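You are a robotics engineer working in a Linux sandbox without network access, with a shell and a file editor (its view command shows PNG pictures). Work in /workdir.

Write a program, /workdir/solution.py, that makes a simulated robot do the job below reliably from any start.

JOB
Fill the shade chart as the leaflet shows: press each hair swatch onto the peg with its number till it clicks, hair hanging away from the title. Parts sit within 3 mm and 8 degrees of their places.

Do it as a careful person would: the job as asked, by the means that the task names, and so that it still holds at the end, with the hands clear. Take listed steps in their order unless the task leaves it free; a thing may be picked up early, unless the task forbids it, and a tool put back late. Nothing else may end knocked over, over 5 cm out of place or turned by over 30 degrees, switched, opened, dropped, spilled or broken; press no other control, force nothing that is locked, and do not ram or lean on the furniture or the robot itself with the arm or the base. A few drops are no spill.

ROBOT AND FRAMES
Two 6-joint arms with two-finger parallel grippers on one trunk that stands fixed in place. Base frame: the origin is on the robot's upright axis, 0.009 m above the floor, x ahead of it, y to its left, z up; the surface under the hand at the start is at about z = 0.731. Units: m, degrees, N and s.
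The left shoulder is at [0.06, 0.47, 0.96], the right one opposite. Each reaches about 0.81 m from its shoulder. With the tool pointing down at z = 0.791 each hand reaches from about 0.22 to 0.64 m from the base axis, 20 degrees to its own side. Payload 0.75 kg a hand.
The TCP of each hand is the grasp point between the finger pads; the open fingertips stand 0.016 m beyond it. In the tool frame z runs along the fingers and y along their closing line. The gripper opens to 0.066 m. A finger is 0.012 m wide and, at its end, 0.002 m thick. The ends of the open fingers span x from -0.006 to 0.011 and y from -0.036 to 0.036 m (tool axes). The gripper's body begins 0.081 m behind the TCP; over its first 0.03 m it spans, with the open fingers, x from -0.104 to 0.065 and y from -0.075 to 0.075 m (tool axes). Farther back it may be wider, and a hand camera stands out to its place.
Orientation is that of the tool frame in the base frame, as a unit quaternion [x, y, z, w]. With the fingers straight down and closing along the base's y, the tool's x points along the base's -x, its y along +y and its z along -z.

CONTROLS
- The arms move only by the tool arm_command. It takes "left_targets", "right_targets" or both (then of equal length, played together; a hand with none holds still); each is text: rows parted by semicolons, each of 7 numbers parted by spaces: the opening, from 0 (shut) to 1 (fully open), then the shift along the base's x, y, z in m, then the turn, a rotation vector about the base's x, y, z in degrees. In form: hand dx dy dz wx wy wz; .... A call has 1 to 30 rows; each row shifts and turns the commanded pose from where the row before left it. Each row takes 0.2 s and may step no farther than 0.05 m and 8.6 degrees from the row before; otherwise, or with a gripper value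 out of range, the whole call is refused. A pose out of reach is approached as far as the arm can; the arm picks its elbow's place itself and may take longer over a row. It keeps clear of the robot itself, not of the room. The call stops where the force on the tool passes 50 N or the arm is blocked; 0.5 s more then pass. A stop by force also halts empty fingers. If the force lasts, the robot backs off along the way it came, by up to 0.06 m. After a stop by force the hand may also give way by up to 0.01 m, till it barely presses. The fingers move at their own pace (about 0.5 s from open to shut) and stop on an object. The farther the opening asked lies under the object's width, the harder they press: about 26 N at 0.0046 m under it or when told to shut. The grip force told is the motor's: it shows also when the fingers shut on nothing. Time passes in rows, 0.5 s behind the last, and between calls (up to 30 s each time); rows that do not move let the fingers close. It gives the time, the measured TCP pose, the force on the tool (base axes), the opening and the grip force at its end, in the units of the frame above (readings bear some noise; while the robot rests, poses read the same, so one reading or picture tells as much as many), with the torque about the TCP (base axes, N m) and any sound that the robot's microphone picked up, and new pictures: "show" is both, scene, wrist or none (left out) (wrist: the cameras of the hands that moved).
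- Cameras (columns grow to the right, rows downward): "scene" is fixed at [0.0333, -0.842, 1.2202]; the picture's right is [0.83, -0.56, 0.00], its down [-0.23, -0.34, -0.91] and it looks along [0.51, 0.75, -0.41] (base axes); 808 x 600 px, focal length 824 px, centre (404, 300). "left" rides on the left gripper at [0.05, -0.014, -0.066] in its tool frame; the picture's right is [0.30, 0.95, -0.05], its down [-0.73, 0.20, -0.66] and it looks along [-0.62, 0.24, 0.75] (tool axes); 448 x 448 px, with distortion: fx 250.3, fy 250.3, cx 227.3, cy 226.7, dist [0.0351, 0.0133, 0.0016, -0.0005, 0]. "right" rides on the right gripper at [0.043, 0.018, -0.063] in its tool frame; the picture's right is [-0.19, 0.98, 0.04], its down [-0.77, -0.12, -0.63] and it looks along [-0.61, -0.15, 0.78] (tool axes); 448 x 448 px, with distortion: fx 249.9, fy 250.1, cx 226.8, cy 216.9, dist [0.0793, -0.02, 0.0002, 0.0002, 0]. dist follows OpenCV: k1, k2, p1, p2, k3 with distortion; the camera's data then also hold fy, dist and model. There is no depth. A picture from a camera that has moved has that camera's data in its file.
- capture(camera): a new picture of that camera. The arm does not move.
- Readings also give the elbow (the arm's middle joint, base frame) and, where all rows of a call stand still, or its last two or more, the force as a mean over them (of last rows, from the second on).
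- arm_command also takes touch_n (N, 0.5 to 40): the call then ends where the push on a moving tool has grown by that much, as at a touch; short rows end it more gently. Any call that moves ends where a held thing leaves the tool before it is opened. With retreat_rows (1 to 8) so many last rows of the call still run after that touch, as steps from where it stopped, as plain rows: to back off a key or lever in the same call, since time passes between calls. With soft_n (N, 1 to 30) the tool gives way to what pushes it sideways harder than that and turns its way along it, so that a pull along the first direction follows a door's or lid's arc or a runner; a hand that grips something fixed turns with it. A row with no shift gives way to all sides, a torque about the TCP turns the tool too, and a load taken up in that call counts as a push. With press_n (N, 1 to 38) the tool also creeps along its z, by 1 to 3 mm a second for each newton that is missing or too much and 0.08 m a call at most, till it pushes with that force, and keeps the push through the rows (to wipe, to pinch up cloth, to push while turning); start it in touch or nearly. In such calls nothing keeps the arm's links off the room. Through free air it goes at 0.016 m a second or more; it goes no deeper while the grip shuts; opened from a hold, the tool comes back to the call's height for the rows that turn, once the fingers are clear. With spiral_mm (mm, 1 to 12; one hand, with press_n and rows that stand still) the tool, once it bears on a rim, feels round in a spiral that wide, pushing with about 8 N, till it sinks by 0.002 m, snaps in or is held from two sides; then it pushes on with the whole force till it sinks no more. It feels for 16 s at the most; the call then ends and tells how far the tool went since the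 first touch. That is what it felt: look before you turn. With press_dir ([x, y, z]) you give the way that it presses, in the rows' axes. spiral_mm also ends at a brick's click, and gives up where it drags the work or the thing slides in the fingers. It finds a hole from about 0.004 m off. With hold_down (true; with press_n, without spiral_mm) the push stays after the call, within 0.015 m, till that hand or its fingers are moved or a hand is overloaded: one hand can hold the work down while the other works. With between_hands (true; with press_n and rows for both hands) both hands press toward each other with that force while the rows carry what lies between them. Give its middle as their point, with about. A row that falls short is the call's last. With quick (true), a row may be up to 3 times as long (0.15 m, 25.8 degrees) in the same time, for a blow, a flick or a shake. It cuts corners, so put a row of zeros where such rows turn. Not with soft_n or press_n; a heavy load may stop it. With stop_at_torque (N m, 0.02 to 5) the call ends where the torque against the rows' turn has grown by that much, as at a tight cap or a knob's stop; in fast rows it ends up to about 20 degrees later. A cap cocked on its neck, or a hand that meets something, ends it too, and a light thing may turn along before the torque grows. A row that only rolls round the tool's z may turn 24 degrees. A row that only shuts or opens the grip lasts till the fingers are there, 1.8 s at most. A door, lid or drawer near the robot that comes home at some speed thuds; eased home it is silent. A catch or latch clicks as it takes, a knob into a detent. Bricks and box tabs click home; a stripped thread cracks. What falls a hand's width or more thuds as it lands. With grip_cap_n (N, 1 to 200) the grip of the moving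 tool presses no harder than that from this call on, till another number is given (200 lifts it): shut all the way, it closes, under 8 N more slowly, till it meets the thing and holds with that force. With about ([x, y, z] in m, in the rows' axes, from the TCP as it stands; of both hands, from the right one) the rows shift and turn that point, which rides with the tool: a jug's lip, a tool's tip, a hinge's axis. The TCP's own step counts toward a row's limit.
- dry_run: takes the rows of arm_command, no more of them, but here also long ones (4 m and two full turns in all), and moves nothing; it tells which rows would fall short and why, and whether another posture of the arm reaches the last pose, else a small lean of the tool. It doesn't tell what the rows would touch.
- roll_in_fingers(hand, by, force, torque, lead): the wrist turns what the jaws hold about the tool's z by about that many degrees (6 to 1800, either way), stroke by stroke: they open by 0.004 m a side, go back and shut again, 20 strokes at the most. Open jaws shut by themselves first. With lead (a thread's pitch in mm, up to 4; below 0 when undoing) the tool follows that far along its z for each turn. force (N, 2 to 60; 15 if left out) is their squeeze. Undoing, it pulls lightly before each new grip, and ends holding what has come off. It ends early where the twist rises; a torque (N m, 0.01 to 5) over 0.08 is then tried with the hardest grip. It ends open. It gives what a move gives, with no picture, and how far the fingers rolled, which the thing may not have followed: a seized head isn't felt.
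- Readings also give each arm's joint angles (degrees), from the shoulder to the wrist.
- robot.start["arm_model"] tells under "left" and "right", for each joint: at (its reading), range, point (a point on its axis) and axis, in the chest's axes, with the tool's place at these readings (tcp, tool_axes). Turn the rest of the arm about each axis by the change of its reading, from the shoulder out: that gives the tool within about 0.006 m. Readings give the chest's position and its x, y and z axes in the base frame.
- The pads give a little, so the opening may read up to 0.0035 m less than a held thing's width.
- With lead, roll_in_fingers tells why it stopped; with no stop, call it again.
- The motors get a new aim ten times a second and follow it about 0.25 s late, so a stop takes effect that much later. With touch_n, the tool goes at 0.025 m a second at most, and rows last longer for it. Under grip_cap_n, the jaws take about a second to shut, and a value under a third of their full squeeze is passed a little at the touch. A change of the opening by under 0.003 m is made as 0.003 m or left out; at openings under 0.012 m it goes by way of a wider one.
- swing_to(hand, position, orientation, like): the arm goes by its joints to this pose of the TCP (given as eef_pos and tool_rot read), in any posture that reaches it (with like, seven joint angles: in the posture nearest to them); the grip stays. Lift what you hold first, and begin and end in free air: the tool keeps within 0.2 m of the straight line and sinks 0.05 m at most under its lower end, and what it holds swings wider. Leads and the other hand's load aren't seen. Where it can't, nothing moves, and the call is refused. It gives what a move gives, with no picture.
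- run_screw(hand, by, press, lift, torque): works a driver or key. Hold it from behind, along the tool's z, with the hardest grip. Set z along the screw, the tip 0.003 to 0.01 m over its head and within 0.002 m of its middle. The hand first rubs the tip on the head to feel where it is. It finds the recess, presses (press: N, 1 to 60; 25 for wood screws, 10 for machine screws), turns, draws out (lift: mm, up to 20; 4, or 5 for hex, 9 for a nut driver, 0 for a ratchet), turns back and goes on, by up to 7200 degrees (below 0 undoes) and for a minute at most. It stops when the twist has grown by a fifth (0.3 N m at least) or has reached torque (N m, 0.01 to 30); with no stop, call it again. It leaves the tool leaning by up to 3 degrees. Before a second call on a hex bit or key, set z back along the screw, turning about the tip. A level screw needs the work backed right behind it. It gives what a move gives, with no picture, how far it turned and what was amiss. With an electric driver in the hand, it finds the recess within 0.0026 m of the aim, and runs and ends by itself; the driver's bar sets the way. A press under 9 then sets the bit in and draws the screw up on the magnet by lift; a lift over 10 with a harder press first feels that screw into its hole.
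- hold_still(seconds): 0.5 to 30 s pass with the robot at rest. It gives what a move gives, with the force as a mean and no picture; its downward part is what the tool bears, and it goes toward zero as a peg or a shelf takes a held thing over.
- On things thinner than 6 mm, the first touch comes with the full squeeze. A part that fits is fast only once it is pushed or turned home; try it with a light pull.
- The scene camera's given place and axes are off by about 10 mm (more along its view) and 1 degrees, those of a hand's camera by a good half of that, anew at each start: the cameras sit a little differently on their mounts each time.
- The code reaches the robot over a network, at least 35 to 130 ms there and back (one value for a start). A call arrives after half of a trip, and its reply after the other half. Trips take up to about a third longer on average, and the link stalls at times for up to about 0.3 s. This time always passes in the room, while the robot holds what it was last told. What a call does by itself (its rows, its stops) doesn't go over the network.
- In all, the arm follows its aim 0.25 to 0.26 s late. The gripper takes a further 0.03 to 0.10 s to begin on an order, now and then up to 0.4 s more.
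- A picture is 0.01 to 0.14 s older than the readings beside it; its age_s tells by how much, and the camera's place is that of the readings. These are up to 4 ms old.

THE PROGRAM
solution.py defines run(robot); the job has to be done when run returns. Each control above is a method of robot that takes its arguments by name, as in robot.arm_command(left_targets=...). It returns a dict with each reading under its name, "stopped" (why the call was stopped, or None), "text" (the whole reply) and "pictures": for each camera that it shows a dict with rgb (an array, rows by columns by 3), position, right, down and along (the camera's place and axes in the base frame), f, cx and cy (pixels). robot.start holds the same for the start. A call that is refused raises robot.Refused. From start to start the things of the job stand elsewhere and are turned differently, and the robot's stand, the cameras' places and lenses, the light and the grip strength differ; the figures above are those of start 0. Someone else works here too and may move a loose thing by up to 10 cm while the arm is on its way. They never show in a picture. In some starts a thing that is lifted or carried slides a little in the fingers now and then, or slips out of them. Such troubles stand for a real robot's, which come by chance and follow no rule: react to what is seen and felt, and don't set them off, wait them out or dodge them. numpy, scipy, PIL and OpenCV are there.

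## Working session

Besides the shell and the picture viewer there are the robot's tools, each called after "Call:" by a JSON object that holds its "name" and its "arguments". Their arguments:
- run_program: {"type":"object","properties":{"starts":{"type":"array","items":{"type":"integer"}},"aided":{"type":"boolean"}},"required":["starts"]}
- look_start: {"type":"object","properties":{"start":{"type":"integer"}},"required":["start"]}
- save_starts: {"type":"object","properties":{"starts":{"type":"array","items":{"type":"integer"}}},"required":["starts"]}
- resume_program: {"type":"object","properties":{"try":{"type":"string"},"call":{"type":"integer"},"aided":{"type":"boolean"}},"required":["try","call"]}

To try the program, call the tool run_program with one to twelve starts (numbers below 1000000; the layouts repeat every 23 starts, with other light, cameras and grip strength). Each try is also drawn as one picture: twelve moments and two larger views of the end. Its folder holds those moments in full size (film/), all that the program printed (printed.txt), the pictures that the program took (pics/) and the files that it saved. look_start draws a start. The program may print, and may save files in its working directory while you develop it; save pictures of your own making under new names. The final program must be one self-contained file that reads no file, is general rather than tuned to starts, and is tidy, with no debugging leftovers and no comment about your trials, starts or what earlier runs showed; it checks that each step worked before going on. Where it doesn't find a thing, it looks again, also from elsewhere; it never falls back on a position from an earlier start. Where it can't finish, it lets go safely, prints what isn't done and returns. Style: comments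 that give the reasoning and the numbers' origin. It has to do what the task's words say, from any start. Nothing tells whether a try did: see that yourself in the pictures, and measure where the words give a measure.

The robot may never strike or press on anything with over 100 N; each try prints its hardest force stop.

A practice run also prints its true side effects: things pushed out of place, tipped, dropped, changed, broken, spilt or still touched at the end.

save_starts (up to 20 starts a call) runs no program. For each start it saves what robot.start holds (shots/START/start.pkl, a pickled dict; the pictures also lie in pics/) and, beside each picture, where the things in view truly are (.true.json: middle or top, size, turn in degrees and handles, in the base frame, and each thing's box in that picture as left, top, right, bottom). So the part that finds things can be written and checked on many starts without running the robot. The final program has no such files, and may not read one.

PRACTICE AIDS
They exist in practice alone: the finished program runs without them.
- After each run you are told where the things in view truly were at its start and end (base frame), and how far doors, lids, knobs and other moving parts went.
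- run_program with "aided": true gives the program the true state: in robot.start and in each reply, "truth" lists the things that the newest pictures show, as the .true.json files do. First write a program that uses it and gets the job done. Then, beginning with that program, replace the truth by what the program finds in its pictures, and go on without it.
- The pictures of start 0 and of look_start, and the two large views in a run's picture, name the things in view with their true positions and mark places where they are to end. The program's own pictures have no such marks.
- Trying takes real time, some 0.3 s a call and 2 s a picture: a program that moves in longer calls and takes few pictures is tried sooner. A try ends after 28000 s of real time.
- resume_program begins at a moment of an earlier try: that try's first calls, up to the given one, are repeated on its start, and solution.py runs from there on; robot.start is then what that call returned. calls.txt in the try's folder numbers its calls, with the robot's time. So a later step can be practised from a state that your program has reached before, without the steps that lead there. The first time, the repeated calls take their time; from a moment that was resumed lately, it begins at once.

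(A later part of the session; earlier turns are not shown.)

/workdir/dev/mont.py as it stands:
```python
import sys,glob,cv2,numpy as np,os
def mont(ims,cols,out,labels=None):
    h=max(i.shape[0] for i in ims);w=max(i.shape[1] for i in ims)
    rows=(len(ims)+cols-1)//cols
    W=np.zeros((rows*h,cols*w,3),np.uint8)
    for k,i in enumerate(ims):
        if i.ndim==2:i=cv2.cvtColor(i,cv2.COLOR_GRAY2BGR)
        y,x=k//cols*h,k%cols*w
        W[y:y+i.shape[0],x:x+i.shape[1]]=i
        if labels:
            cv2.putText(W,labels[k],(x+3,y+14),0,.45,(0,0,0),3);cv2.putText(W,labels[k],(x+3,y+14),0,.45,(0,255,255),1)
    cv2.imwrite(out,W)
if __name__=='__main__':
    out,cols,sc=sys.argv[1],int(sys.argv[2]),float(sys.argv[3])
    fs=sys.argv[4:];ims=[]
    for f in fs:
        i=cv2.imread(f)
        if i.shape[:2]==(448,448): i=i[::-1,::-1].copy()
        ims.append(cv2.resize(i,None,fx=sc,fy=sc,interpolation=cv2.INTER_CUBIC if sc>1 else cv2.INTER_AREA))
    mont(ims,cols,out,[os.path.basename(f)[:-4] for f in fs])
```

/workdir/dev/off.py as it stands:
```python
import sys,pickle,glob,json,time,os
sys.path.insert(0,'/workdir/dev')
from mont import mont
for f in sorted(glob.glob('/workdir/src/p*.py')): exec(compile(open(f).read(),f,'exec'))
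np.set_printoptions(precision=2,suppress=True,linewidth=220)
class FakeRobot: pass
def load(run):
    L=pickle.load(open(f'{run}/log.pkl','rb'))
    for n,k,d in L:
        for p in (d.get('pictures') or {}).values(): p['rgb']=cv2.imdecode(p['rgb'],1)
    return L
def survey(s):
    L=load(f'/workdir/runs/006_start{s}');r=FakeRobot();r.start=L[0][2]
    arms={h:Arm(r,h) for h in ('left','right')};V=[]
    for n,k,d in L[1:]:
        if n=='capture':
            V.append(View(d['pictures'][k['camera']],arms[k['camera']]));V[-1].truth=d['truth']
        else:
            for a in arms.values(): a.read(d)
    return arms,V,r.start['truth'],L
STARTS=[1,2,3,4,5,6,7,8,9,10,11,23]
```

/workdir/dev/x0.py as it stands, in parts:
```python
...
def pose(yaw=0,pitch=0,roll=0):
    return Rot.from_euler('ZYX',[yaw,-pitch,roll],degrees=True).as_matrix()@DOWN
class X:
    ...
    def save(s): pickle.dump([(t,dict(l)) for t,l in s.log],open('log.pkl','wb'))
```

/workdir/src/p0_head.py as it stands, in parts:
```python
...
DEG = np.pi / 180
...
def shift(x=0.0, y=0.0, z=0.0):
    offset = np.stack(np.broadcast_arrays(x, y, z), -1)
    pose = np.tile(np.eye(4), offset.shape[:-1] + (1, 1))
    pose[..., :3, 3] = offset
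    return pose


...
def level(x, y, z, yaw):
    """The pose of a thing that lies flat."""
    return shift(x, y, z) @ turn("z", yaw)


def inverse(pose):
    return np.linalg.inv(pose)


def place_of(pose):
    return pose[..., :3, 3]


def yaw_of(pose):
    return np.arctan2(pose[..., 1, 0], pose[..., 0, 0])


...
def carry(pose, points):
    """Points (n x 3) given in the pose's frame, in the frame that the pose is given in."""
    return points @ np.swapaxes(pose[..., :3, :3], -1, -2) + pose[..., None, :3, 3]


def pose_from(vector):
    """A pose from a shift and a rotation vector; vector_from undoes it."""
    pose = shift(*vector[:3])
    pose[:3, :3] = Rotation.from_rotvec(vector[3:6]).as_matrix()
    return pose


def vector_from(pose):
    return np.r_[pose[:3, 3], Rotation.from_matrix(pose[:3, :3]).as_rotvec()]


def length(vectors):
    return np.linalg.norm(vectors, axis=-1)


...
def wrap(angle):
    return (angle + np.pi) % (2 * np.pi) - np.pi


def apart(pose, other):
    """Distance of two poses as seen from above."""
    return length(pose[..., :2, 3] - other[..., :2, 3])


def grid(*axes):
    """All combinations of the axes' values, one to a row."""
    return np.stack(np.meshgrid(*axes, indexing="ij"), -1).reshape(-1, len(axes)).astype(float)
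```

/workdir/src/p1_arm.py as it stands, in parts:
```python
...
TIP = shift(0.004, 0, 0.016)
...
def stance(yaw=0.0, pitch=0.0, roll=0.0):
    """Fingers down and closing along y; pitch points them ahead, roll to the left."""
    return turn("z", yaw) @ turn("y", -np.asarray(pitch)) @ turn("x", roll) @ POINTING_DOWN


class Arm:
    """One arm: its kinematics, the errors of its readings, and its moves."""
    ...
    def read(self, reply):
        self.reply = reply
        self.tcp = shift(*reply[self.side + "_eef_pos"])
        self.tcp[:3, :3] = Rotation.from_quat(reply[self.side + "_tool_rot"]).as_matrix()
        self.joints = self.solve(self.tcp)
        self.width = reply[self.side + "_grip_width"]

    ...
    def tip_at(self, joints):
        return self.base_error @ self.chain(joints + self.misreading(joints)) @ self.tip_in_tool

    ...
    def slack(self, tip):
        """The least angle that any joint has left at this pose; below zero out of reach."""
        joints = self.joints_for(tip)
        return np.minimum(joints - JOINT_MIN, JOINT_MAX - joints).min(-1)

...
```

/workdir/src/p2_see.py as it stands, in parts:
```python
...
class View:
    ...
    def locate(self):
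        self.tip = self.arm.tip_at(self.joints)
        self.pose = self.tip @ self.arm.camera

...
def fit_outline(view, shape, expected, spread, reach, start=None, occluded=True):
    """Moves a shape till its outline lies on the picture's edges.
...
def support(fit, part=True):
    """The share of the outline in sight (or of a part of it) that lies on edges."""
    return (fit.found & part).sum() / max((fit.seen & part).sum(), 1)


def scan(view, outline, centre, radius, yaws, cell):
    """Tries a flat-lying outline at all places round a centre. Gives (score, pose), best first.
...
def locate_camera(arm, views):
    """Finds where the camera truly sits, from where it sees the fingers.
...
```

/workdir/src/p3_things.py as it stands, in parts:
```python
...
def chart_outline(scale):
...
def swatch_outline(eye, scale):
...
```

```bash
cd /workdir && cat > dev/s4.py <<'EOF'
exec(open('/workdir/dev/off.py').read())
# collect chart poses in camera for all views (robustly), cache
OUT={}
def seek(v,centre,radius,yaws,scales):
    cands=[]
    for sc in scales:
        cands+=[(q,p,sc) for q,p in scan(v,chart_outline(sc),centre,radius,yaws,.003)[:3]]
    cands.sort(key=lambda c:-c[0]);fits=[]
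    for q,p,sc in cands[:6]:
        o=chart_outline(sc)
        f=fit_outline(v,lambda e:o,p,[.02,.02,.02,3*DEG,3*DEG,5*DEG],12)
        f=fit_outline(v,lambda e:o,p,[.02,.02,.02,3*DEG,3*DEG,5*DEG],8,start=f.pose)
        fits.append((f,sc))
        if support(f)>.92: break
    return max(fits,key=lambda f:support(f[0])) if fits else (None,None)
for s in STARTS:
    arms,V,truth,L=survey(s);obs=[]
    for a in arms.values():
        vs=[v for v in V if v.arm is a]
        locate_camera(a,vs[:6])
        f,sc=seek(vs[5],[.52,0,.75],.16,np.arange(-21,22,3)*DEG,(.88,.92,.96,1,1.04,1.08,1.12))
        line=[]
        for i,v in enumerate(vs):
            if i<2: continue
            g,sg=seek(v,f.pose[:3,3],.05,yaw_of(f.pose)+np.arange(-4,5,2)*DEG,(sc-.04,sc,sc+.04))
            if g is None: continue
            line.append('%d:%.2f/%d'%(i,support(g),g.seen.sum()))
            P=inverse(v.pose)@g.pose;P[:3,3]/=sg
            obs.append((a.side,i,v.joints,P,g.firmness,support(g),g.seen.sum()))
        print(s,a.side,*line)
    OUT[s]=(obs,{h:a.camera for h,a in arms.items()})
pickle.dump(OUT,open('/workdir/dev/obs.pkl','wb'))
EOF
python3 dev/s4.py
```

```text
1 left 2:0.96/182 3:0.98/403 4:0.99/479 5:0.98/669 6:0.98/556 7:0.98/384 8:0.95/553 9:0.94/612 10:0.94/445 11:0.90/345 12:0.94/706
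1 right 3:0.95/101 4:1.00/121 5:0.99/526 6:1.00/503 7:0.96/327 8:0.98/517 9:0.94/646 10:0.99/476 11:0.94/281 12:0.95/697
2 left 2:0.86/111 3:0.99/258 4:0.98/235 5:0.97/575 6:0.98/496 7:0.73/374 8:0.92/524 9:0.90/656 10:0.91/510 11:0.91/307 12:0.93/635
2 right 2:0.94/66 3:0.99/270 4:0.98/340 5:0.98/676 6:0.98/582 7:0.98/408 8:0.96/569 9:0.94/646 10:0.97/513 11:0.92/307 12:0.96/706
3 left 2:1.00/55 3:0.98/175 4:0.99/241 5:0.99/630 6:0.99/565 7:0.97/378 8:0.97/584 9:0.94/655 10:0.93/447 11:0.92/345 12:0.98/745
3 right 2:1.00/84 3:0.98/258 4:0.99/287 5:0.99/707 6:1.00/526 7:0.97/412 8:0.99/573 9:0.95/689 10:0.97/517 11:0.94/299 12:0.97/705
4 left 2:1.00/22 3:0.96/170 4:0.99/224 5:0.99/646 6:1.00/549 7:0.66/386 8:0.95/562 9:0.93/508 10:0.92/378 11:0.91/348 12:0.96/764
4 right 2:0.39/116 3:0.99/265 4:0.99/352 5:1.00/735 6:1.00/615 7:0.97/392 8:0.99/621 9:0.94/642 10:0.96/448 11:0.93/336 12:0.97/786
5 left 2:0.95/42 3:0.97/237 4:0.99/303 5:0.99/706 6:0.99/513 7:0.95/360 8:0.95/557 9:0.94/639 10:0.92/452 11:0.91/303 12:0.95/732
5 right 2:1.00/31 3:0.98/172 4:0.99/286 5:0.99/674 6:1.00/562 7:0.94/377 8:0.98/597 9:0.94/670 10:0.97/473 11:0.91/315 12:0.96/746
6 left 2:0.96/90 3:0.97/312 4:1.00/378 5:0.99/697 6:0.99/553 7:0.58/415 8:0.95/556 9:0.94/624 10:0.94/472 11:0.95/320 12:0.95/687
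6 right 2:0.73/59 3:0.99/256 4:0.99/352 5:0.99/708 6:1.00/590 7:0.97/409 8:0.98/571 9:0.93/612 10:0.94/396 11:0.92/349 12:0.95/744
7 left 2:0.97/30 3:0.94/249 4:0.99/257 5:0.99/675 6:0.99/559 7:0.92/410 8:0.34/538 9:0.24/557 10:0.31/429 11:0.41/417 12:0.46/808
7 right 2:1.00/42 3:0.98/198 4:0.99/242 5:1.00/628 6:1.00/541 7:0.96/341 8:0.98/573 9:0.93/658 10:0.94/489 11:0.92/287 12:0.96/714
8 left 2:0.98/55 3:0.99/195 4:0.98/253 5:0.99/608 6:0.98/534 7:0.95/373 8:0.96/545 9:0.94/663 10:0.94/475 11:0.93/330 12:0.96/692
8 right 2:1.00/103 3:0.97/306 4:0.98/397 5:0.99/701 6:0.97/585 7:0.72/463 8:0.97/565 9:0.95/615 10:0.31/523 11:0.92/358 12:0.96/718
9 left 2:0.91/92 3:0.97/334 4:0.98/395 5:0.97/706 6:0.99/554 7:0.93/355 8:0.96/581 9:0.93/629 10:0.92/445 11:0.90/316 12:0.93/743
9 right 2:1.00/39 3:0.98/152 4:0.99/196 5:0.99/603 6:0.98/552 7:0.96/379 8:0.97/561 9:0.95/598 10:0.99/394 11:0.92/320 12:0.96/739
10 left 2:0.97/34 3:0.95/213 4:1.00/254 5:1.00/610 6:0.97/498 7:0.91/336 8:0.93/539 9:0.92/616 10:0.94/470 11:0.56/317 12:0.91/703
10 right 2:1.00/25 3:0.98/176 4:0.98/232 5:0.96/600 6:0.95/533 7:0.93/385 8:0.96/555 9:0.93/654 10:0.41/431 11:0.93/323 12:0.94/695
11 left 2:0.99/115 3:0.97/366 4:1.00/433 5:0.99/720 6:0.99/542 7:0.96/361 8:0.96/570 9:0.93/619 10:0.94/461 11:0.94/324 12:0.96/746
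11 right 2:0.62/37 3:0.93/84 4:0.99/173 5:0.99/526 6:1.00/512 7:0.97/360 8:0.99/564 9:0.93/655 10:0.96/463 11:0.53/277 12:0.99/734
23 left 3:0.93/86 4:0.99/189 5:1.00/600 6:1.00/624 7:0.97/404 8:0.96/611 9:0.93/654 10:0.92/449 11:0.93/342 12:0.96/789
23 right 2:1.00/225 3:1.00/469 4:0.99/513 5:0.99/682 6:0.99/574 7:0.95/403 8:0.98/589 9:0.95/644 10:0.95/466 11:0.93/336 12:0.98/733
```

```bash
cd /workdir && cat > dev/s5.py <<'EOF'
exec(open('/workdir/dev/off.py').read())
OUT=pickle.load(open('/workdir/dev/obs.pkl','rb'))
SP=np.r_[[.004]*3,[.4*DEG]*3,[1.5*DEG]*6,[.5*DEG]*3,[.002]*3,[.8*DEG]*3]
for s in STARTS:
    arms,V,truth,L=survey(s);obs,cams=OUT[s]
    c=[t for t in truth if t['name']=='shade chart'][0]
    cs={tuple(t['centre']) for v in V for t in v.truth if t['name']=='shade chart'}
    obs=[o for o in obs if o[5]>.88 and o[6]>200]
    A=list(arms.values())
    def setp(x):
        for k,a in enumerate(A):
            p=x[5+21*k:26+21*k]*SP
            a.base_error=shift(*a.shoulder)@pose_from(p[:6])@shift(*-a.shoulder);a.joint_error=p[6:12];a.sag=p[12:15];a.tip_in_tool=TIP@pose_from(p[15:])
    def res(x,obs):
        setp(x);C=level(*x[:4]);R=[]
        for a in A:
            oo=[o for o in obs if o[0]==a.side]
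            P=np.array([o[3] for o in oo]);P[:,:3,3]*=x[4]
            seen=C@inverse(P)@inverse(cams[a.side]);T=a.tip_at(np.array([o[2] for o in oo]))
            R.append(np.c_[place_of(seen)-place_of(T),Rotation.from_matrix((seen@inverse(T))[:,:3,:3]).as_rotvec()])
        return np.vstack(R)
    W=np.r_[[.001]*3,[.2*DEG]*3]
    t0=time.time()
    r=least_squares(lambda x:np.r_[(res(x,obs)/W).ravel(),x[5:]],np.r_[.52,0,.75,0,1,np.zeros(42)],x_scale='jac')
    e=res(r.x,obs)
    print(s,len(cs),'chart err',(r.x[:3]-c['centre']-[0,0,c['size'][2]/2])*1000,'%.1f'%(r.x[3]/DEG-c['yaw']-90),'scale %.4f %.4f'%(r.x[4],max(c['size'])/.32),'rms',e[:,:3].std(0)*1000,e[:,3:].std(0)/DEG,c['size'],'%.1fs'%(time.time()-t0))
    for a in A: print('     ',a.joint_error/DEG,a.sag/DEG,vector_from(inverse(TIP)@a.tip_in_tool)*np.r_[[1000]*3,[1/DEG]*3])
    if s==1: print(np.c_[[o[1] for o in obs],e[:,:3]*1000,e[:,3:]/DEG])
EOF
python3 dev/s5.py
```

```text
1 1 chart err [-4.31 -1.07 -8.26] 0.2 scale 1.0678 1.0719 rms [0.13 0.17 0.22] [0.06 0.06 0.04] [0.343, 0.289, 0.025] 0.2s
      [ 0.23 -0.17  0.5  -0.97  0.28  1.23] [-0.01 -0.01 -0.07] [-0.61 -0.04 -0.25 -0.13  0.01  0.35]
      [-0.23 -0.24  0.39  0.15  1.04  0.46] [-0.    0.06  0.  ] [-0.62  0.34 -0.13  0.04  0.14  0.13]
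[[ 3.   -0.08  0.07 -0.14 -0.09 -0.04 -0.01]
 [ 4.    0.2   0.1  -0.38  0.02 -0.03 -0.01]
 [ 5.   -0.28 -0.38  0.35  0.06  0.04 -0.04]
 [ 6.    0.18 -0.15 -0.02  0.04 -0.06  0.04]
 [ 7.    0.17  0.23 -0.15 -0.02  0.07  0.06]
 [ 8.    0.02  0.    0.35  0.06  0.05  0.03]
 [ 9.   -0.06  0.05 -0.04  0.05  0.07 -0.05]
 [10.   -0.03 -0.19 -0.13  0.07 -0.01 -0.05]
 [11.   -0.14  0.23  0.12 -0.07 -0.02  0.09]
 [12.    0.02  0.07  0.03 -0.07 -0.1  -0.06]
 [ 5.   -0.09 -0.02  0.09 -0.01 -0.01  0.01]
 [ 6.    0.2   0.09 -0.01 -0.06 -0.01 -0.03]
 [ 7.    0.01 -0.04  0.08  0.01  0.11 -0.01]
 [ 8.   -0.13 -0.08 -0.2  -0.01 -0.02  0.03]
 [ 9.   -0.11  0.25  0.22 -0.03  0.02  0.04]
 [10.   -0.1  -0.15  0.34 -0.07 -0.01 -0.03]
 [11.    0.11 -0.26 -0.11  0.09  0.05  0.05]
 [12.    0.11  0.18 -0.4   0.08 -0.11 -0.04]]
2 1 chart err [ 4.37  3.99 -5.26] 0.1 scale 1.0629 1.0656 rms [0.44 0.37 0.59] [0.1  0.1  0.06] [0.341, 0.288, 0.025] 0.2s
      [ 0.11  0.12 -0.5   1.48  0.46 -5.02] [-0.09 -0.01  0.24] [-1.06 -0.17 -0.41 -0.11  0.16 -1.43]
      [-0.37 -0.39 -0.3   2.04 -1.91  0.53] [-0.09 -0.01  0.06] [-0.72  0.38 -0.23 -0.02  0.16  0.15]
3 1 chart err [ 4.07  2.82 -4.54] 0.1 scale 0.9302 0.9312 rms [0.39 0.21 0.76] [0.06 0.11 0.05] [0.298, 0.251, 0.021] 0.4s
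      [ 0.45 -0.4   0.1   0.05  0.04  0.47] [-0.01  0.05  0.02] [-0.64 -0.36 -0.59  0.06 -0.17  0.14]
      [ 1.07 -0.13 -0.27 -2.41 -2.29  4.01] [-0.13  0.02  0.12] [-0.76  0.68 -0.24  0.12  0.02  1.13]
4 1 chart err [-1.97  3.41 -6.9 ] 0.3 scale 0.9282 0.9281 rms [0.31 0.23 0.64] [0.05 0.09 0.06] [0.297, 0.251, 0.021] 0.2s
      [-0.9   0.12 -0.14  3.75  0.89  0.  ] [-0.12  0.03  0.19] [-0.64 -0.39 -0.52 -0.1  -0.03  0.01]
      [ 0.27  0.02  0.11 -0.12 -0.17 -3.85] [-0.12  0.03 -0.11] [-0.58  0.64  0.06 -0.01  0.08 -1.1 ]
5 1 chart err [ 0.43  4.82 -5.63] 0.6 scale 0.9463 0.9469 rms [0.41 0.27 0.68] [0.08 0.11 0.06] [0.303, 0.256, 0.022] 0.2s
      [-0.29 -0.31  0.21  2.77  1.11 -2.65] [-0.05 -0.03  0.11] [-0.32 -0.26 -0.3  -0.07  0.1  -0.75]
      [ 0.57  0.04 -0.46 -0.43 -0.91  1.19] [-0.07  0.04  0.08] [-0.7   0.76 -0.29  0.06 -0.08  0.33]
6 1 chart err [ 1.87 -2.91 -7.  ] -0.5 scale 1.0301 1.0312 rms [0.32 0.21 0.55] [0.05 0.08 0.06] [0.33, 0.279, 0.024] 0.2s
      [-0.58 -0.1  -0.39  0.91 -1.21  0.45] [-0.02 -0.07  0.09] [-0.57 -0.16  0.1  -0.06 -0.06  0.13]
      [-0.53 -0.3   0.29  0.29  0.2  -1.77] [-0.07  0.12 -0.01] [-0.63  0.52 -0.12 -0.35 -0.1  -0.51]
7 1 chart err [-1.47  2.33 -5.72] -0.4 scale 1.0130 1.0125 rms [0.4  0.48 0.83] [0.09 0.13 0.08] [0.324, 0.274, 0.023] 0.1s
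      [-1.07  0.08 -0.14  3.72  0.32 -2.16] [ 0.01  0.07 -0.1 ] [-0.71 -0.09 -0.21 -0.15  0.08 -0.61]
      [-0.78 -0.18  0.06  2.98  0.15 -1.68] [-0.19  0.1   0.16] [-0.61  0.99 -0.2   0.01 -0.09 -0.49]
8 1 chart err [ 4.27  4.75 -4.71] 0.5 scale 1.0210 1.0219 rms [0.34 0.18 0.59] [0.06 0.08 0.05] [0.327, 0.276, 0.024] 0.2s
      [ 0.96 -0.16 -0.04 -0.92  0.81 -1.21] [-0.09  0.06  0.06] [-0.78 -0.19 -1.16 -0.04 -0.22 -0.34]
      [ 1.8  -0.1  -0.54 -3.88 -2.42  0.07] [ 0.04 -0.07 -0.  ] [-1.    0.6  -0.13 -0.09 -0.09  0.01]
9 1 chart err [-3.88  1.29 -6.43] 0.4 scale 0.9833 0.9875 rms [0.27 0.2  0.32] [0.04 0.06 0.05] [0.316, 0.266, 0.023] 0.1s
      [ 0.67 -0.13  0.11 -1.22  1.83  1.44] [-0.11  0.04  0.07] [-0.9  -0.14 -0.25 -0.06 -0.04  0.41]
      [ 0.52  0.01 -0.27 -0.76  0.5  -1.12] [-0.02 -0.03 -0.19] [-0.57  0.54  0.31  0.06 -0.01 -0.32]
10 1 chart err [-2.53  4.35 -5.98] 0.5 scale 1.0308 1.0312 rms [0.48 0.42 0.88] [0.08 0.12 0.08] [0.33, 0.278, 0.024] 0.4s
      [ 0.23  0.49 -0.51  1.43  3.2  -2.31] [-0.17 -0.05  0.14] [-0.34 -0.23 -0.1  -0.07  0.07 -0.66]
      [ 1.47 -0.18  0.2  -2.7  -1.43  1.12] [-0.04  0.05  0.06] [-0.61  0.7  -0.04  0.22 -0.19  0.31]
11 1 chart err [-6.52 -0.43 -8.28] 0.0 scale 1.0200 1.0219 rms [0.17 0.25 0.25] [0.05 0.06 0.04] [0.327, 0.276, 0.024] 0.3s
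      [-0.19 -0.08 -0.04  0.86  2.17  1.44] [-0.05 -0.01 -0.04] [-0.56 -0.18  0.19 -0.16  0.12  0.41]
      [ 1.01 -0.18  0.45 -2.83  1.01 -0.15] [-0.    0.05 -0.09] [-0.65  0.38  0.3   0.09  0.18 -0.05]
23 1 chart err [ 2.36  0.81 -7.52] 0.1 scale 0.9475 0.9500 rms [0.13 0.19 0.25] [0.06 0.05 0.04] [0.304, 0.257, 0.022] 0.7s
      [ 0.   -0.34  0.01  0.43 -0.49  0.43] [ 0.08  0.02 -0.03] [-0.72  0.11  0.46  0.07  0.17  0.12]
      [ 0.14  0.14  0.2  -0.33 -1.47 -2.18] [-0.08 -0.   -0.01] [-0.91  0.42  0.    0.05  0.01 -0.62]
```

```bash
cd /workdir && cat > dev/k2.py <<'EOF'
exec(open('/workdir/dev/off.py').read())
LAY={}
for s in STARTS:
    L=pickle.load(open(f'/workdir/runs/006_start{s}/log.pkl','rb'));st=L[0][2]
    tr=st['truth']
    allt={}
    for n,k,d in L:
        for t in d.get('truth') or []: allt[(t['name'],tuple(t.get('centre') or t.get('top')))]=t
    LAY[s]=(st,list(allt.values()))
    if s==1:
        for t in allt.values(): print(t)
pickle.dump(LAY,open('/workdir/dev/lay.pkl','wb'))
for s,(st,T) in LAY.items():
    r=FakeRobot();r.start=st;arms=[Arm(r,h) for h in ('left','right')]
    c=[t for t in T if t['name']=='shade chart'][0];sc=max(c['size'])/.32;tz=c['centre'][2]-c['size'][2]/2
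    sw=[t for t in T if t['name']=='hair swatch']
    print(s,len(sw),c['centre'],c['yaw']+90)
    for t in sw:
        P=level(*t['centre'][:2],tz,(t['yaw']+90)*DEG)@shift(.024*sc)
        def best(yaws,pitches,rolls,x=0):
            g=grid(yaws,pitches,rolls)*DEG
            tips=P@shift(x,0,.006)@stance(*g.T)
            sl=np.max([a.slack(tips) for a in arms],0);ok=sl>0
            if not ok.any(): return None
            i=np.argmin(np.where(ok,np.abs(g[:,1])+2*np.abs(g[:,2]),9));return (g[i]/DEG).round().astype(int).tolist()
        pp=np.arange(-30,41,5)
        a=best([0,180],pp,[0])
        if a is None or abs(a[1])>25:
            print('    ',P[:2,3],'%.3f'%min(length(P[:2,3]-q.shoulder[:2]) for q in arms),'%d'%(yaw_of(P)/DEG),'side',a,'roll',best([0,180],pp,np.arange(-25,26,5)),'end',best([90,-90],pp,[0]),'hair',best([0,180],pp,[0],-.03))
EOF
python3 dev/k2.py
```

```text
{'name': 'hair swatch', 'centre': [0.507, 0.39, 0.748], 'size': [0.033, 0.071, 0.018], 'yaw': -61.0, 'tilt': 0, 'foot_top_z': [0.738, 0.757]}
{'name': 'hair swatch', 'centre': [0.547, -0.194, 0.748], 'size': [0.033, 0.071, 0.018], 'yaw': 97.0, 'tilt': 0, 'foot_top_z': [0.738, 0.757]}
{'name': 'hair swatch', 'centre': [0.654, 0.352, 0.748], 'size': [0.033, 0.071, 0.018], 'yaw': -93.0, 'tilt': 0, 'foot_top_z': [0.738, 0.757]}
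{'name': 'hair swatch', 'centre': [0.436, -0.226, 0.748], 'size': [0.033, 0.071, 0.018], 'yaw': -125.0, 'tilt': 0, 'foot_top_z': [0.738, 0.757]}
{'name': 'hair swatch', 'centre': [0.536, -0.304, 0.748], 'size': [0.033, 0.071, 0.018], 'yaw': 78.0, 'tilt': 0, 'foot_top_z': [0.738, 0.757]}
{'name': 'hair swatch', 'centre': [0.403, 0.29, 0.748], 'size': [0.033, 0.071, 0.018], 'yaw': 108.0, 'tilt': 0, 'foot_top_z': [0.738, 0.757]}
{'name': 'hair swatch', 'centre': [0.719, -0.259, 0.748], 'size': [0.033, 0.071, 0.018], 'yaw': 103.0, 'tilt': 0, 'foot_top_z': [0.738, 0.757]}
{'name': 'hair swatch', 'centre': [0.336, -0.23, 0.748], 'size': [0.033, 0.071, 0.018], 'yaw': 80.0, 'tilt': 0, 'foot_top_z': [0.738, 0.757]}
{'name': 'hair swatch', 'centre': [0.522, 0.265, 0.748], 'size': [0.033, 0.071, 0.018], 'yaw': -89.0, 'tilt': 0, 'foot_top_z': [0.738, 0.757]}
{'name': 'hair swatch', 'centre': [0.626, 0.267, 0.748], 'size': [0.033, 0.071, 0.018], 'yaw': 84.0, 'tilt': 0, 'foot_top_z': [0.738, 0.757]}
{'name': 'hair swatch', 'centre': [0.396, 0.346, 0.748], 'size': [0.033, 0.071, 0.018], 'yaw': -67.0, 'tilt': 0, 'foot_top_z': [0.738, 0.757]}
{'name': 'hair swatch', 'centre': [0.628, -0.238, 0.748], 'size': [0.033, 0.071, 0.018], 'yaw': -125.0, 'tilt': 0, 'foot_top_z': [0.738, 0.757]}
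{'name': 'shade chart', 'centre': [0.537, 0.049, 0.751], 'size': [0.343, 0.289, 0.025], 'yaw': -89.0, 'tilt': 0, 'foot_top_z': [0.739, 0.763]}
{'name': 'chart leaflet', 'centre': [0.806, 0.083, 0.871], 'size': [0.418, 0.192, 0.264], 'yaw': -89.0, 'tilt': 0, 'foot_top_z': [0.739, 1.003]}
1 12 [0.537, 0.049, 0.751] 1.0
2 12 [0.524, 0.014, 0.744] -1.0
     [ 0.72 -0.29] 0.679 -23 side None roll [180, -30, -5] end None hair [180, -25, 0]
3 12 [0.529, -0.021, 0.748] -9.0
4 12 [0.509, -0.01, 0.743] -2.0
     [0.66 0.28] 0.632 43 side [0, 35, 0] roll [0, 15, -5] end [90, -15, 0] hair [0, 20, 0]
     [0.72 0.19] 0.714 9 side None roll [0, 40, -15] end None hair None
5 12 [0.537, 0.025, 0.749] 3.0
6 12 [0.545, 0.015, 0.744] 3.0
     [ 0.71 -0.22] 0.695 -54 side None roll None end [90, 35, 0] hair None
7 12 [0.518, 0.017, 0.751] -5.0
     [ 0.64 -0.2 ] 0.634 141 side None roll [0, -15, -5] end [90, -15, 0] hair None
8 12 [0.541, -0.023, 0.748] -6.0
9 12 [0.527, 0.031, 0.752] 1.0
10 12 [0.52, 0.019, 0.749] -1.0
     [0.72 0.33] 0.671 24 side [180, -30, 0] roll [180, -30, 0] end None hair [180, -20, 0]
11 12 [0.539, 0.059, 0.749] 6.0
     [ 0.76 -0.23] 0.738 -10 side None roll None end None hair None
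     [ 0.68 -0.15] 0.700 -5 side None roll [0, 40, 5] end None hair [180, -30, 0]
23 12 [0.532, -0.084, 0.742] 0.0
     [ 0.75 -0.33] 0.707 -10 side None roll [0, 40, 5] end None hair [0, 30, 0]
```

```bash
cd /workdir && cat > dev/v1.py <<'EOF'
exec(open('/workdir/dev/off.py').read())
ims=[];lab=[]
for s in STARTS:
    arms,V,truth,L=survey(s)
    ims.append(V[1 if s%2 else 14].picture['rgb'][::-1,::-1,::-1].copy());lab.append(str(s))
print(arms['left'].links, L[0][2]['arm_model']['left'])
mont(ims,4,'/workdir/v/m.png',lab)
EOF
python3 dev/v1.py
```

```text
[0.31 0.3  0.2 ] {'at': [52.97, 21.04, 0.0, 68.76, -0.01, 91.17, 52.66], 'range': [[-175.0, 175.0], [-104.0, 70.0], [0.0, 0.0], [2.0, 178.0], [-175.0, 175.0], [-105.0, 126.0], [-175.0, 175.0]], 'point': [[0.06, 0.47, -0.048], [0.06, 0.47, 0.0], [0.06, 0.47, 0.0], [0.1583, 0.3396, 0.2586], [0.2788, 0.18, 0.2593], [0.339, 0.1002, 0.2597], [0.338, 0.1016, 0.1549]], 'axis': [[0.0, 0.0, -1.0], [0.7983, 0.6023, 0.0], [0.0, 0.0, 0.0], [0.7983, 0.6023, 0.0], [-0.6023, 0.7983, -0.0035], [0.7983, 0.6023, 0.0002], [0.0101, -0.0137, 0.9999]], 'slides': [False, False, False, False, False, False, False], 'tcp': [0.3371, 0.1029, 0.0599], 'tool_axes': [[-0.9999, 0.0046, 0.0094], [0.0047, 0.9999, 0.0137], [-0.0093, 0.0137, -0.9999]]}
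```

View /workdir/v/m.png

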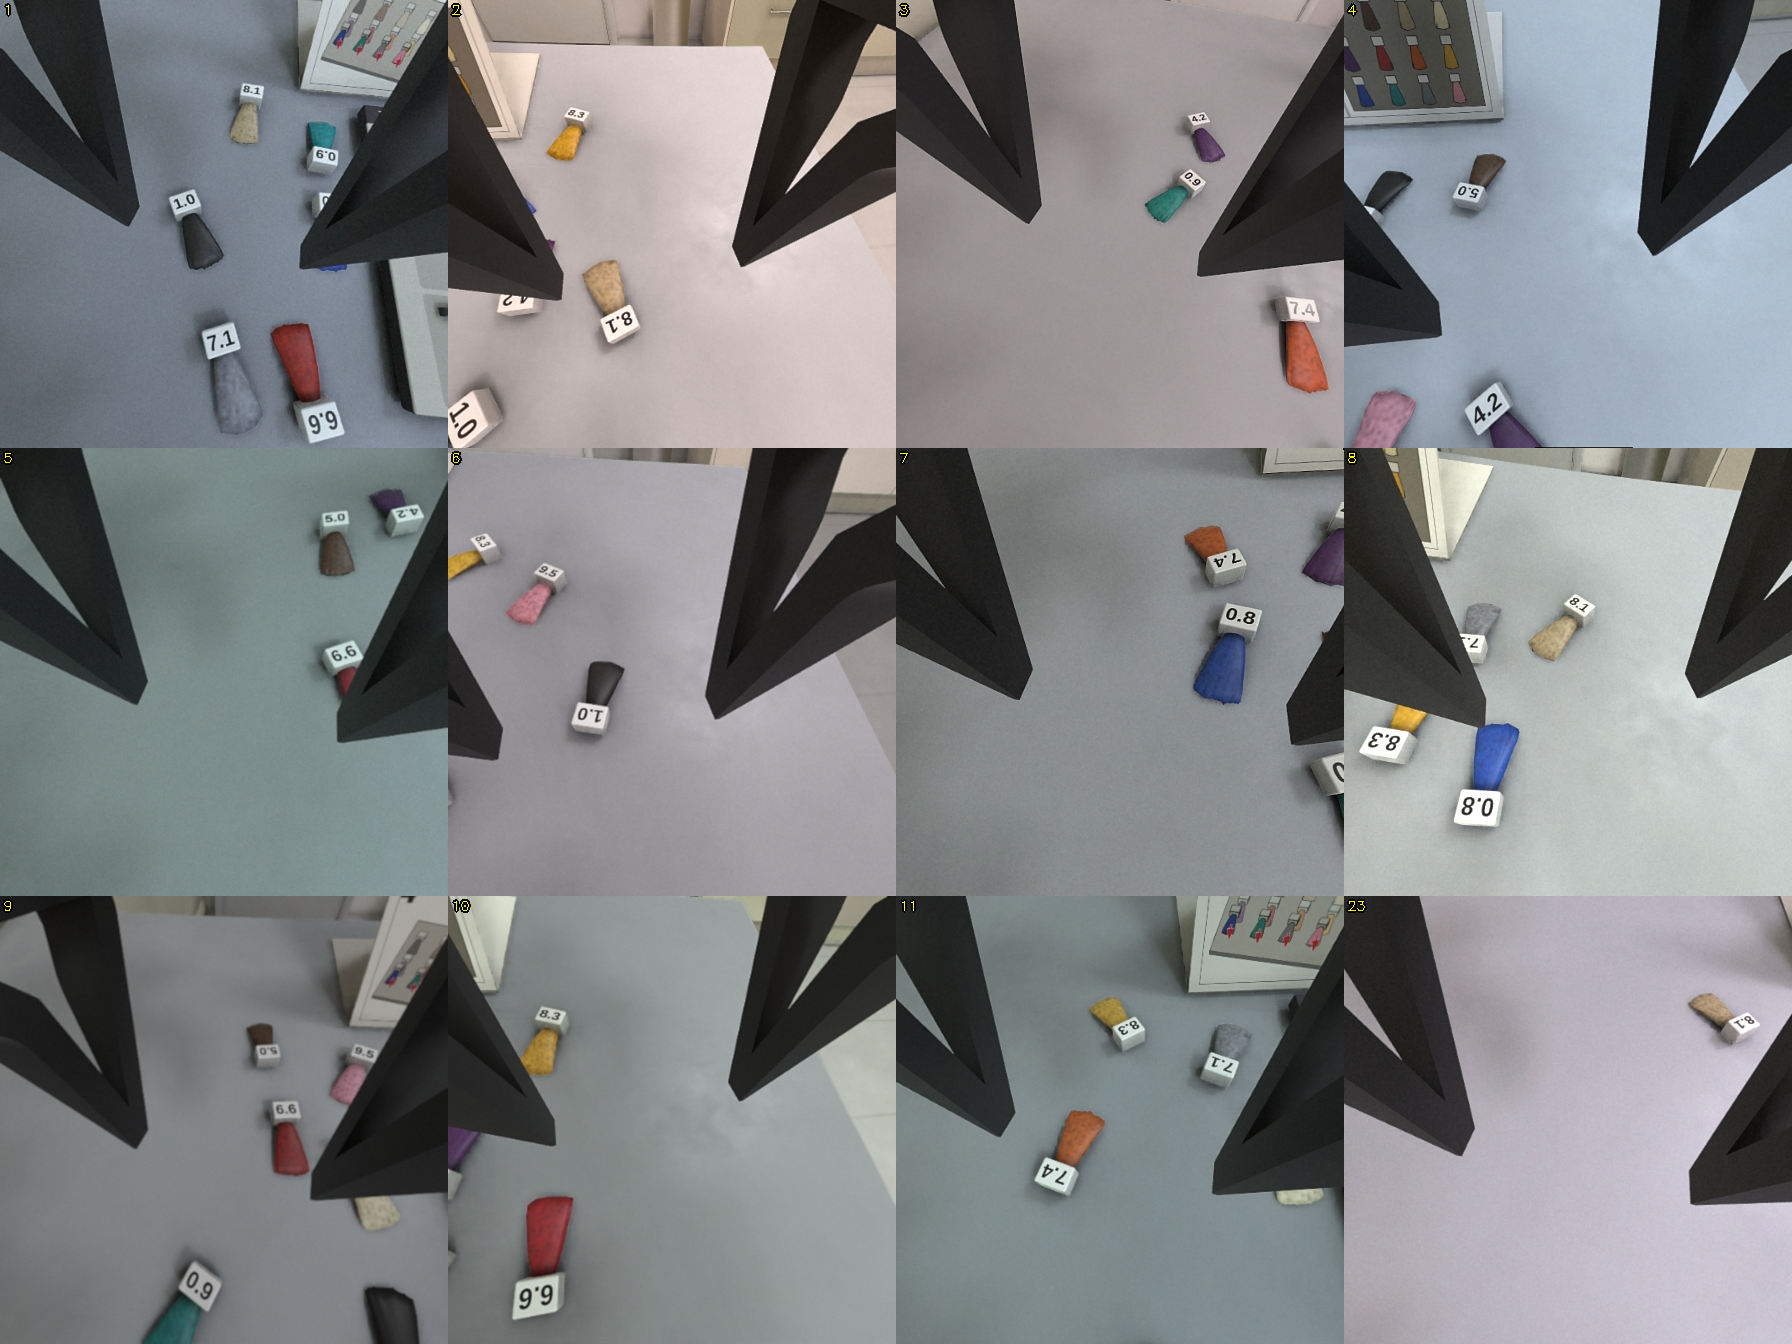

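```bash
cd /workdir && cat > src/p4_chart.py <<'EOF'
# ---------------------------------------------------------------------------
# Finding the chart, which also serves as the target for calibrating the arms
# ---------------------------------------------------------------------------

def flatten(pose, z):
    return level(*pose[:2, 3], z, yaw_of(pose))


class Chart:
    """What is known of the chart: its pose, and the scale that the whole kit shares."""

    def __init__(self):
        self.pose, self.scale = None, 1.0

    @property
    def table(self):
        return self.pose[2, 3] - 2 * BOARD[2] * self.scale

    def seat(self, peg, pose=None):
        """The pose of a swatch that is home on this peg."""
        return (self.pose if pose is None else pose) @ shift(*PEGS[peg] * self.scale)

    def beyond(self, points, pose=None):
        """How far points lie outside the board, seen from above."""
        local = carry(inverse(self.pose if pose is None else pose), points)
        return (np.abs(local[..., :2]) - BOARD[:2] * self.scale).max(-1)

    def fit(self, view, pose, scale):
        """A right fit has over nine tenths of the outline on edges, one a peg off far less."""
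        outline, start = chart_outline(scale), None
        for reach in (12, 8):
            fit = fit_outline(view, lambda eye: outline, pose, [0.02] * 3 + [3 * DEG] * 3, reach,
                              start)
            start = fit.pose
        if support(fit) < 0.88 or fit.found.sum() < 150:
            return None
        from_camera = inverse(view.pose) @ fit.pose
        from_camera[:3, 3] *= self.scale / scale
        return view.pose @ from_camera

    def search(self, view, near, radius, swing, sizes=(1.0,)):
        """The chart's pose in a view, within radius and swing of another; None if not seen."""
        yaws = yaw_of(near) + np.arange(-swing, swing + DEG, 3 * DEG)
        guesses = [(score, pose, scale) for scale in self.scale * np.array(sizes) for score, pose
                   in scan(view, chart_outline(scale), place_of(near), radius, yaws, 0.003)[:3]]
        for _, pose, scale in sorted(guesses, key=lambda guess: -guess[0])[:6]:
            pose = self.fit(view, pose, scale)
            if pose is not None:
                return pose
        return None


# What an arm's errors are expected to be: its mount, its joints, their bending, its fingers.
ERROR_SPREAD = np.r_[[0.004] * 3, [0.4 * DEG] * 3, [1 * DEG] * 3, [2.5 * DEG] * 3,
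                     [0.5 * DEG] * 3, [0.002] * 3, [0.8 * DEG] * 3]


def calibrate(arms, chart, sightings):
    """Finds the arms' errors and the chart's pose and scale that explain the sightings best.

    A sighting is a view and where the hand stood then over a chart of scale 1. The arms' travel
    between views supplies the scale. Gives the largest distance left unexplained.
    """
    def misfit(values):
        chart.pose, chart.scale = level(*values[:4]), values[4]
        for arm, errors in zip(arms, values[5:].reshape(len(arms), -1) * ERROR_SPREAD):
            arm.base_error = shift(*arm.shoulder) @ pose_from(errors[:6]) @ shift(*-arm.shoulder)
            arm.joint_error, arm.sag = errors[6:12], errors[12:15]
            arm.tip_in_tool = TIP @ pose_from(errors[15:])
        seen = np.array([tip for _, tip in sightings])
        seen[:, :3, 3] *= chart.scale
        seen = chart.pose @ seen
        read = np.empty_like(seen)
        for arm in arms:
            own = [view.arm is arm for view, _ in sightings]
            read[own] = arm.tip_at(np.array([view.joints for view, _ in sightings])[own])
        turned = Rotation.from_matrix((seen @ inverse(read))[:, :3, :3]).as_rotvec()
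        return np.c_[place_of(seen) - place_of(read), turned]

    noise = np.r_[[0.0007] * 3, [0.15 * DEG] * 3]
    start = np.r_[place_of(chart.pose), yaw_of(chart.pose), chart.scale,
                  np.zeros(len(arms) * len(ERROR_SPREAD))]
    best = least_squares(lambda values: np.r_[(misfit(values) / noise).ravel(), values[5:]],
                         start, x_scale="jac").x
    return length(misfit(best)[:, :3]).max()


EOF
cat > dev/s6.py <<'EOF'
exec(open('/workdir/dev/off.py').read())
OUT={}
for s in STARTS:
    arms,V,truth,L=survey(s);A=list(arms.values());chart=Chart();S=[];line=[];t0=time.time()
    for a in A:
        vs=[v for v in V if v.arm is a];locate_camera(a,vs[:6])
        for i in range(5,13):
            v=vs[i];v.locate()
            if i==5: p=chart.search(v,level(.52,0,.75,0),.16,21*DEG,np.arange(.88,1.13,.04))
            else:
                p=chart.fit(v,chart.pose,chart.scale);line.append('f' if p is not None else 's')
                if p is None: p=chart.search(v,chart.pose,.05,9*DEG,(.94,.97,1,1.03,1.06))
            if p is None: line.append('X');continue
            T=inverse(p)@v.tip;T[:3,3]/=chart.scale;S.append((v,T));e=calibrate(A,chart,S);line.append('%.2f'%chart.scale)
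    print(s,*line,'%.1f mm %.0fs'%(e*1000,time.time()-t0))
    OUT[s]=({h:{k:getattr(a,k) for k in 'base_error joint_error sag tip_in_tool camera'.split()} for h,a in arms.items()},chart.pose,chart.scale)
pickle.dump(OUT,open('/workdir/dev/cal.pkl','wb'))
EOF
sed -i 's/ravel(), values\[5:\]\],/ravel(), values[5:],\n                                              (values[4] - 1) \/ 0.05],/' src/p4_chart.py
cat >> dev/off.py <<'EOF'
def calibrated(s):
    arms,V,truth,L=survey(s);P,pose,scale=pickle.load(open('/workdir/dev/cal.pkl','rb'))[s]
    for h,a in arms.items(): a.__dict__.update(P[h])
    for v in V: v.locate()
    chart=Chart();chart.pose,chart.scale=pose,scale
    return arms,V,chart,truth,L
EOF
python3 dev/s6.py
```

```text
Traceback (most recent call last):
  File "/workdir/dev/s6.py", line 14, in <module>
    T=inverse(p)@v.tip;T[:3,3]/=chart.scale;S.append((v,T));e=calibrate(A,chart,S);line.append('%.2f'%chart.scale)
                                                              ~~~~~~~~~^^^^^^^^^^^
  File "/workdir/src/p4_chart.py", line 81, in calibrate
    start = np.r_[place_of(chart.pose), yaw_of(chart.pose), chart.scale,
                  ~~~~~~~~^^^^^^^^^^^^
  File "/workdir/src/p0_head.py", line 49, in place_of
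    return pose[..., :3, 3]
           ~~~~^^^^^^^^^^^^
TypeError: 'NoneType' object is not subscriptable
```

```bash
cd /workdir && sed -i 's/            T=inverse(p)@v.tip;/            if chart.pose is None: chart.pose=flatten(p,p[2,3])\n            T=inverse(p)@v.tip;/' dev/s6.py && python3 dev/s6.py
```

```text
1 1.00 f 1.06 f 1.07 f 1.09 f 1.09 f 1.09 f 1.09 f 1.08 1.08 f 1.08 f 1.08 f 1.08 f 1.08 f 1.07 f 1.07 f 1.07 3.7 mm 9s
2 1.00 f 1.05 f 1.08 f 1.10 f 1.10 f 1.10 f 1.09 f 1.08 1.08 f 1.08 f 1.08 f 1.08 f 1.08 f 1.08 f 1.07 f 1.07 3.7 mm 9s
3 1.00 f 0.93 f 0.90 f 0.88 f 0.88 f 0.89 f 0.89 f 0.91 0.91 f 0.91 f 0.91 f 0.91 f 0.91 f 0.91 f 0.91 f 0.92 4.3 mm 8s
4 1.00 f 0.93 f 0.90 f 0.87 f 0.86 f 0.87 f 0.87 f 0.90 0.90 f 0.90 f 0.90 f 0.90 f 0.90 f 0.91 f 0.91 f 0.91 4.5 mm 10s
5 1.00 f 0.95 f 0.93 f 0.91 f 0.91 f 0.91 f 0.91 f 0.93 0.93 f 0.93 f 0.93 f 0.93 f 0.93 f 0.93 f 0.93 f 0.94 3.3 mm 8s
6 1.00 f 1.02 f 1.03 f 1.04 f 1.04 f 1.04 f 1.04 f 1.03 1.03 f 1.03 f 1.03 f 1.03 f 1.03 f 1.03 f 1.03 f 1.03 1.7 mm 8s
7 1.00 f 1.01 f 1.01 f 1.01 f 1.01 f 1.01 f 1.01 f 1.01 1.01 f 1.01 f 1.01 f 1.01 f 1.01 f 1.01 f 1.01 f 1.01 0.5 mm 10s
8 1.00 f 1.02 f 1.02 f 1.03 f 1.03 f 1.03 f 1.03 f 1.02 1.02 f 1.02 f 1.02 f 1.02 f 1.02 f 1.02 f 1.02 f 1.02 1.1 mm 8s
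9 1.00 f 0.98 f 0.98 f 0.97 f 0.97 f 0.97 f 0.97 f 0.98 0.98 f 0.98 f 0.98 f 0.98 f 0.98 f 0.98 f 0.98 f 0.98 0.9 mm 9s
10 1.00 f 1.02 f 1.03 f 1.03 f 1.04 f 1.03 f 1.03 f 1.03 1.03 f 1.03 f 1.03 f 1.03 f 1.03 f 1.03 f 1.03 f 1.03 1.3 mm 8s
11 1.00 f 1.01 f 1.02 f 1.02 f 1.03 f 1.03 f 1.02 f 1.02 1.02 f 1.02 f 1.02 f 1.02 f 1.02 f 1.02 f 1.02 f 1.02 0.9 mm 10s
23 1.00 f 0.95 f 0.94 f 0.92 f 0.92 f 0.92 f 0.93 f 0.93 0.93 f 0.94 f 0.94 f 0.94 f 0.94 f 0.94 f 0.94 f 0.94 2.8 mm 8s
```

```bash
cd /workdir && python3 - <<'EOF'
import re
p='src/p4_chart.py';t=open(p).read()
t=t.replace("A sighting is a view and where the hand stood then over a chart of scale 1.","A sighting is a view and where its camera stood over a chart of scale 1.")
t=t.replace("seen = np.array([tip for _, tip in sightings])","seen = np.array([camera for _, camera in sightings])")
t=t.replace("""            read[own] = arm.tip_at(np.array([view.joints for view, _ in sightings])[own])
""","""            read[own] = arm.tip_at(joints[own]) @ arm.camera
""")
t=t.replace('''    """
    def misfit(values):''','''    """
    joints = np.array([view.joints for view, _ in sightings])

    def misfit(values):''')
open(p,'w').write(t)
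EOF
sed -i 's/T=inverse(p)@v.tip;/T=inverse(p)@v.pose;/' dev/s6.py && python3 dev/s6.py
cat > dev/d1.py <<'EOF'
exec(open('/workdir/dev/off.py').read())
LAY=pickle.load(open('/workdir/dev/lay.pkl','rb'))
R=[]
for s in STARTS:
    arms,V,chart,truth,L=calibrated(s);sc=chart.scale
    c=[t for t in truth if t['name']=='shade chart'][0]
    G=chart.pose@inverse(level(*c['centre'][:2],chart.pose[2,3],(c['yaw']+90)*DEG))
    TP=np.array([G@level(*t['centre'][:2],chart.table,(t['yaw']+90)*DEG)@shift(.024*sc) for t in LAY[s][1] if t['name']=='hair swatch'])
    top=swatch_outline(np.array([0,0,5.]),sc);t0=time.time()
    for i,v in enumerate(V):
        if i%13>5: continue
        ax=v.pose[:3,2];cen=place_of(v.pose)+ax*(chart.table-v.pose[2,3])/ax[2]
        for q,p in scan(v,top,cen,.19,np.arange(0,360,10)*DEG,.0015):
            if q<.2 or chart.beyond(place_of(p)[None])[0]<0: continue
            f=fit_outline(v,lambda e:swatch_outline(e,sc),p,[.005,.005,.001,.5*DEG,.5*DEG,10*DEG],5)
            d=apart(TP,f.pose);k=d.argmin();dy=wrap(yaw_of(f.pose)-yaw_of(TP[k]))/DEG
            hair=f.outline.points[:,0]<-.011*sc
            R.append((s,i,k,q,d[k]*1000,dy,support(f,~hair),support(f,hair),f.seen[~hair].mean(),f.seen[hair].mean(),*f.pose[:2,3],*(inverse(TP[k])@f.pose)[:2,3]*1000))
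    print(s,time.time()-t0)
R=np.array(R);np.save('/workdir/dev/R.npy',R)
EOF
python3 dev/d1.py
```

```text
1 1.00 f 1.06 f 1.06 f 1.06 f 1.06 f 1.06 f 1.07 f 1.07 1.07 f 1.07 f 1.07 f 1.07 f 1.07 f 1.07 f 1.07 f 1.07 0.5 mm 14s
2 1.00 f 1.05 f 1.06 f 1.06 f 1.06 f 1.06 f 1.06 f 1.06 1.06 f 1.06 f 1.06 f 1.06 f 1.06 f 1.06 f 1.06 f 1.06 1.0 mm 12s
3 1.00 f 0.93 f 0.93 f 0.93 f 0.93 f 0.93 f 0.93 f 0.93 0.93 f 0.93 f 0.93 f 0.93 f 0.93 f 0.93 f 0.93 f 0.93 0.6 mm 10s
4 1.00 f 0.93 f 0.93 f 0.92 f 0.92 f 0.92 f 0.92 f 0.93 0.93 f 0.93 f 0.93 f 0.93 f 0.93 f 0.93 f 0.93 f 0.93 0.5 mm 9s
5 1.00 f 0.94 f 0.95 f 0.94 f 0.94 f 0.94 f 0.94 f 0.94 0.94 f 0.94 f 0.94 f 0.94 f 0.94 f 0.94 f 0.94 f 0.94 0.6 mm 9s
6 1.00 f 1.02 f 1.03 f 1.03 f 1.03 f 1.03 f 1.03 f 1.03 1.03 f 1.03 f 1.03 f 1.03 f 1.03 f 1.03 f 1.03 f 1.03 0.5 mm 8s
7 1.00 f 1.01 f 1.01 f 1.01 f 1.01 f 1.01 f 1.01 f 1.01 1.01 f 1.01 f 1.01 f 1.01 f 1.01 f 1.01 f 1.01 f 1.01 0.5 mm 10s
8 1.00 f 1.02 f 1.02 f 1.02 f 1.02 f 1.02 f 1.02 f 1.02 1.02 f 1.02 f 1.02 f 1.02 f 1.02 f 1.02 f 1.02 f 1.02 0.5 mm 8s
9 1.00 f 0.98 f 0.98 f 0.98 f 0.98 f 0.98 f 0.98 f 0.98 0.98 f 0.98 f 0.98 f 0.98 f 0.98 f 0.98 f 0.98 f 0.98 0.6 mm 9s
10 1.00 f 1.02 f 1.02 f 1.02 f 1.02 f 1.02 f 1.02 f 1.03 1.03 f 1.03 f 1.02 f 1.02 f 1.03 f 1.03 f 1.03 f 1.03 0.9 mm 11s
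11 1.00 f 1.02 f 1.02 f 1.02 f 1.02 f 1.02 f 1.02 f 1.02 1.02 f 1.02 f 1.02 f 1.02 f 1.02 f 1.02 f 1.02 f 1.02 0.6 mm 11s
23 1.00 f 0.95 f 0.95 f 0.95 f 0.95 f 0.95 f 0.95 f 0.95 0.95 f 0.95 f 0.95 f 0.95 f 0.95 f 0.95 f 0.95 f 0.95 0.6 mm 9s
1 11.895222902297974
2 12.987493991851807
3 11.876101732254028
4 12.177945613861084
5 12.140785932540894
6 12.232394456863403
7 12.500866651535034
8 12.496983766555786
9 12.020689487457275
10 14.121208667755127
11 12.335840702056885
23 12.215777397155762
```

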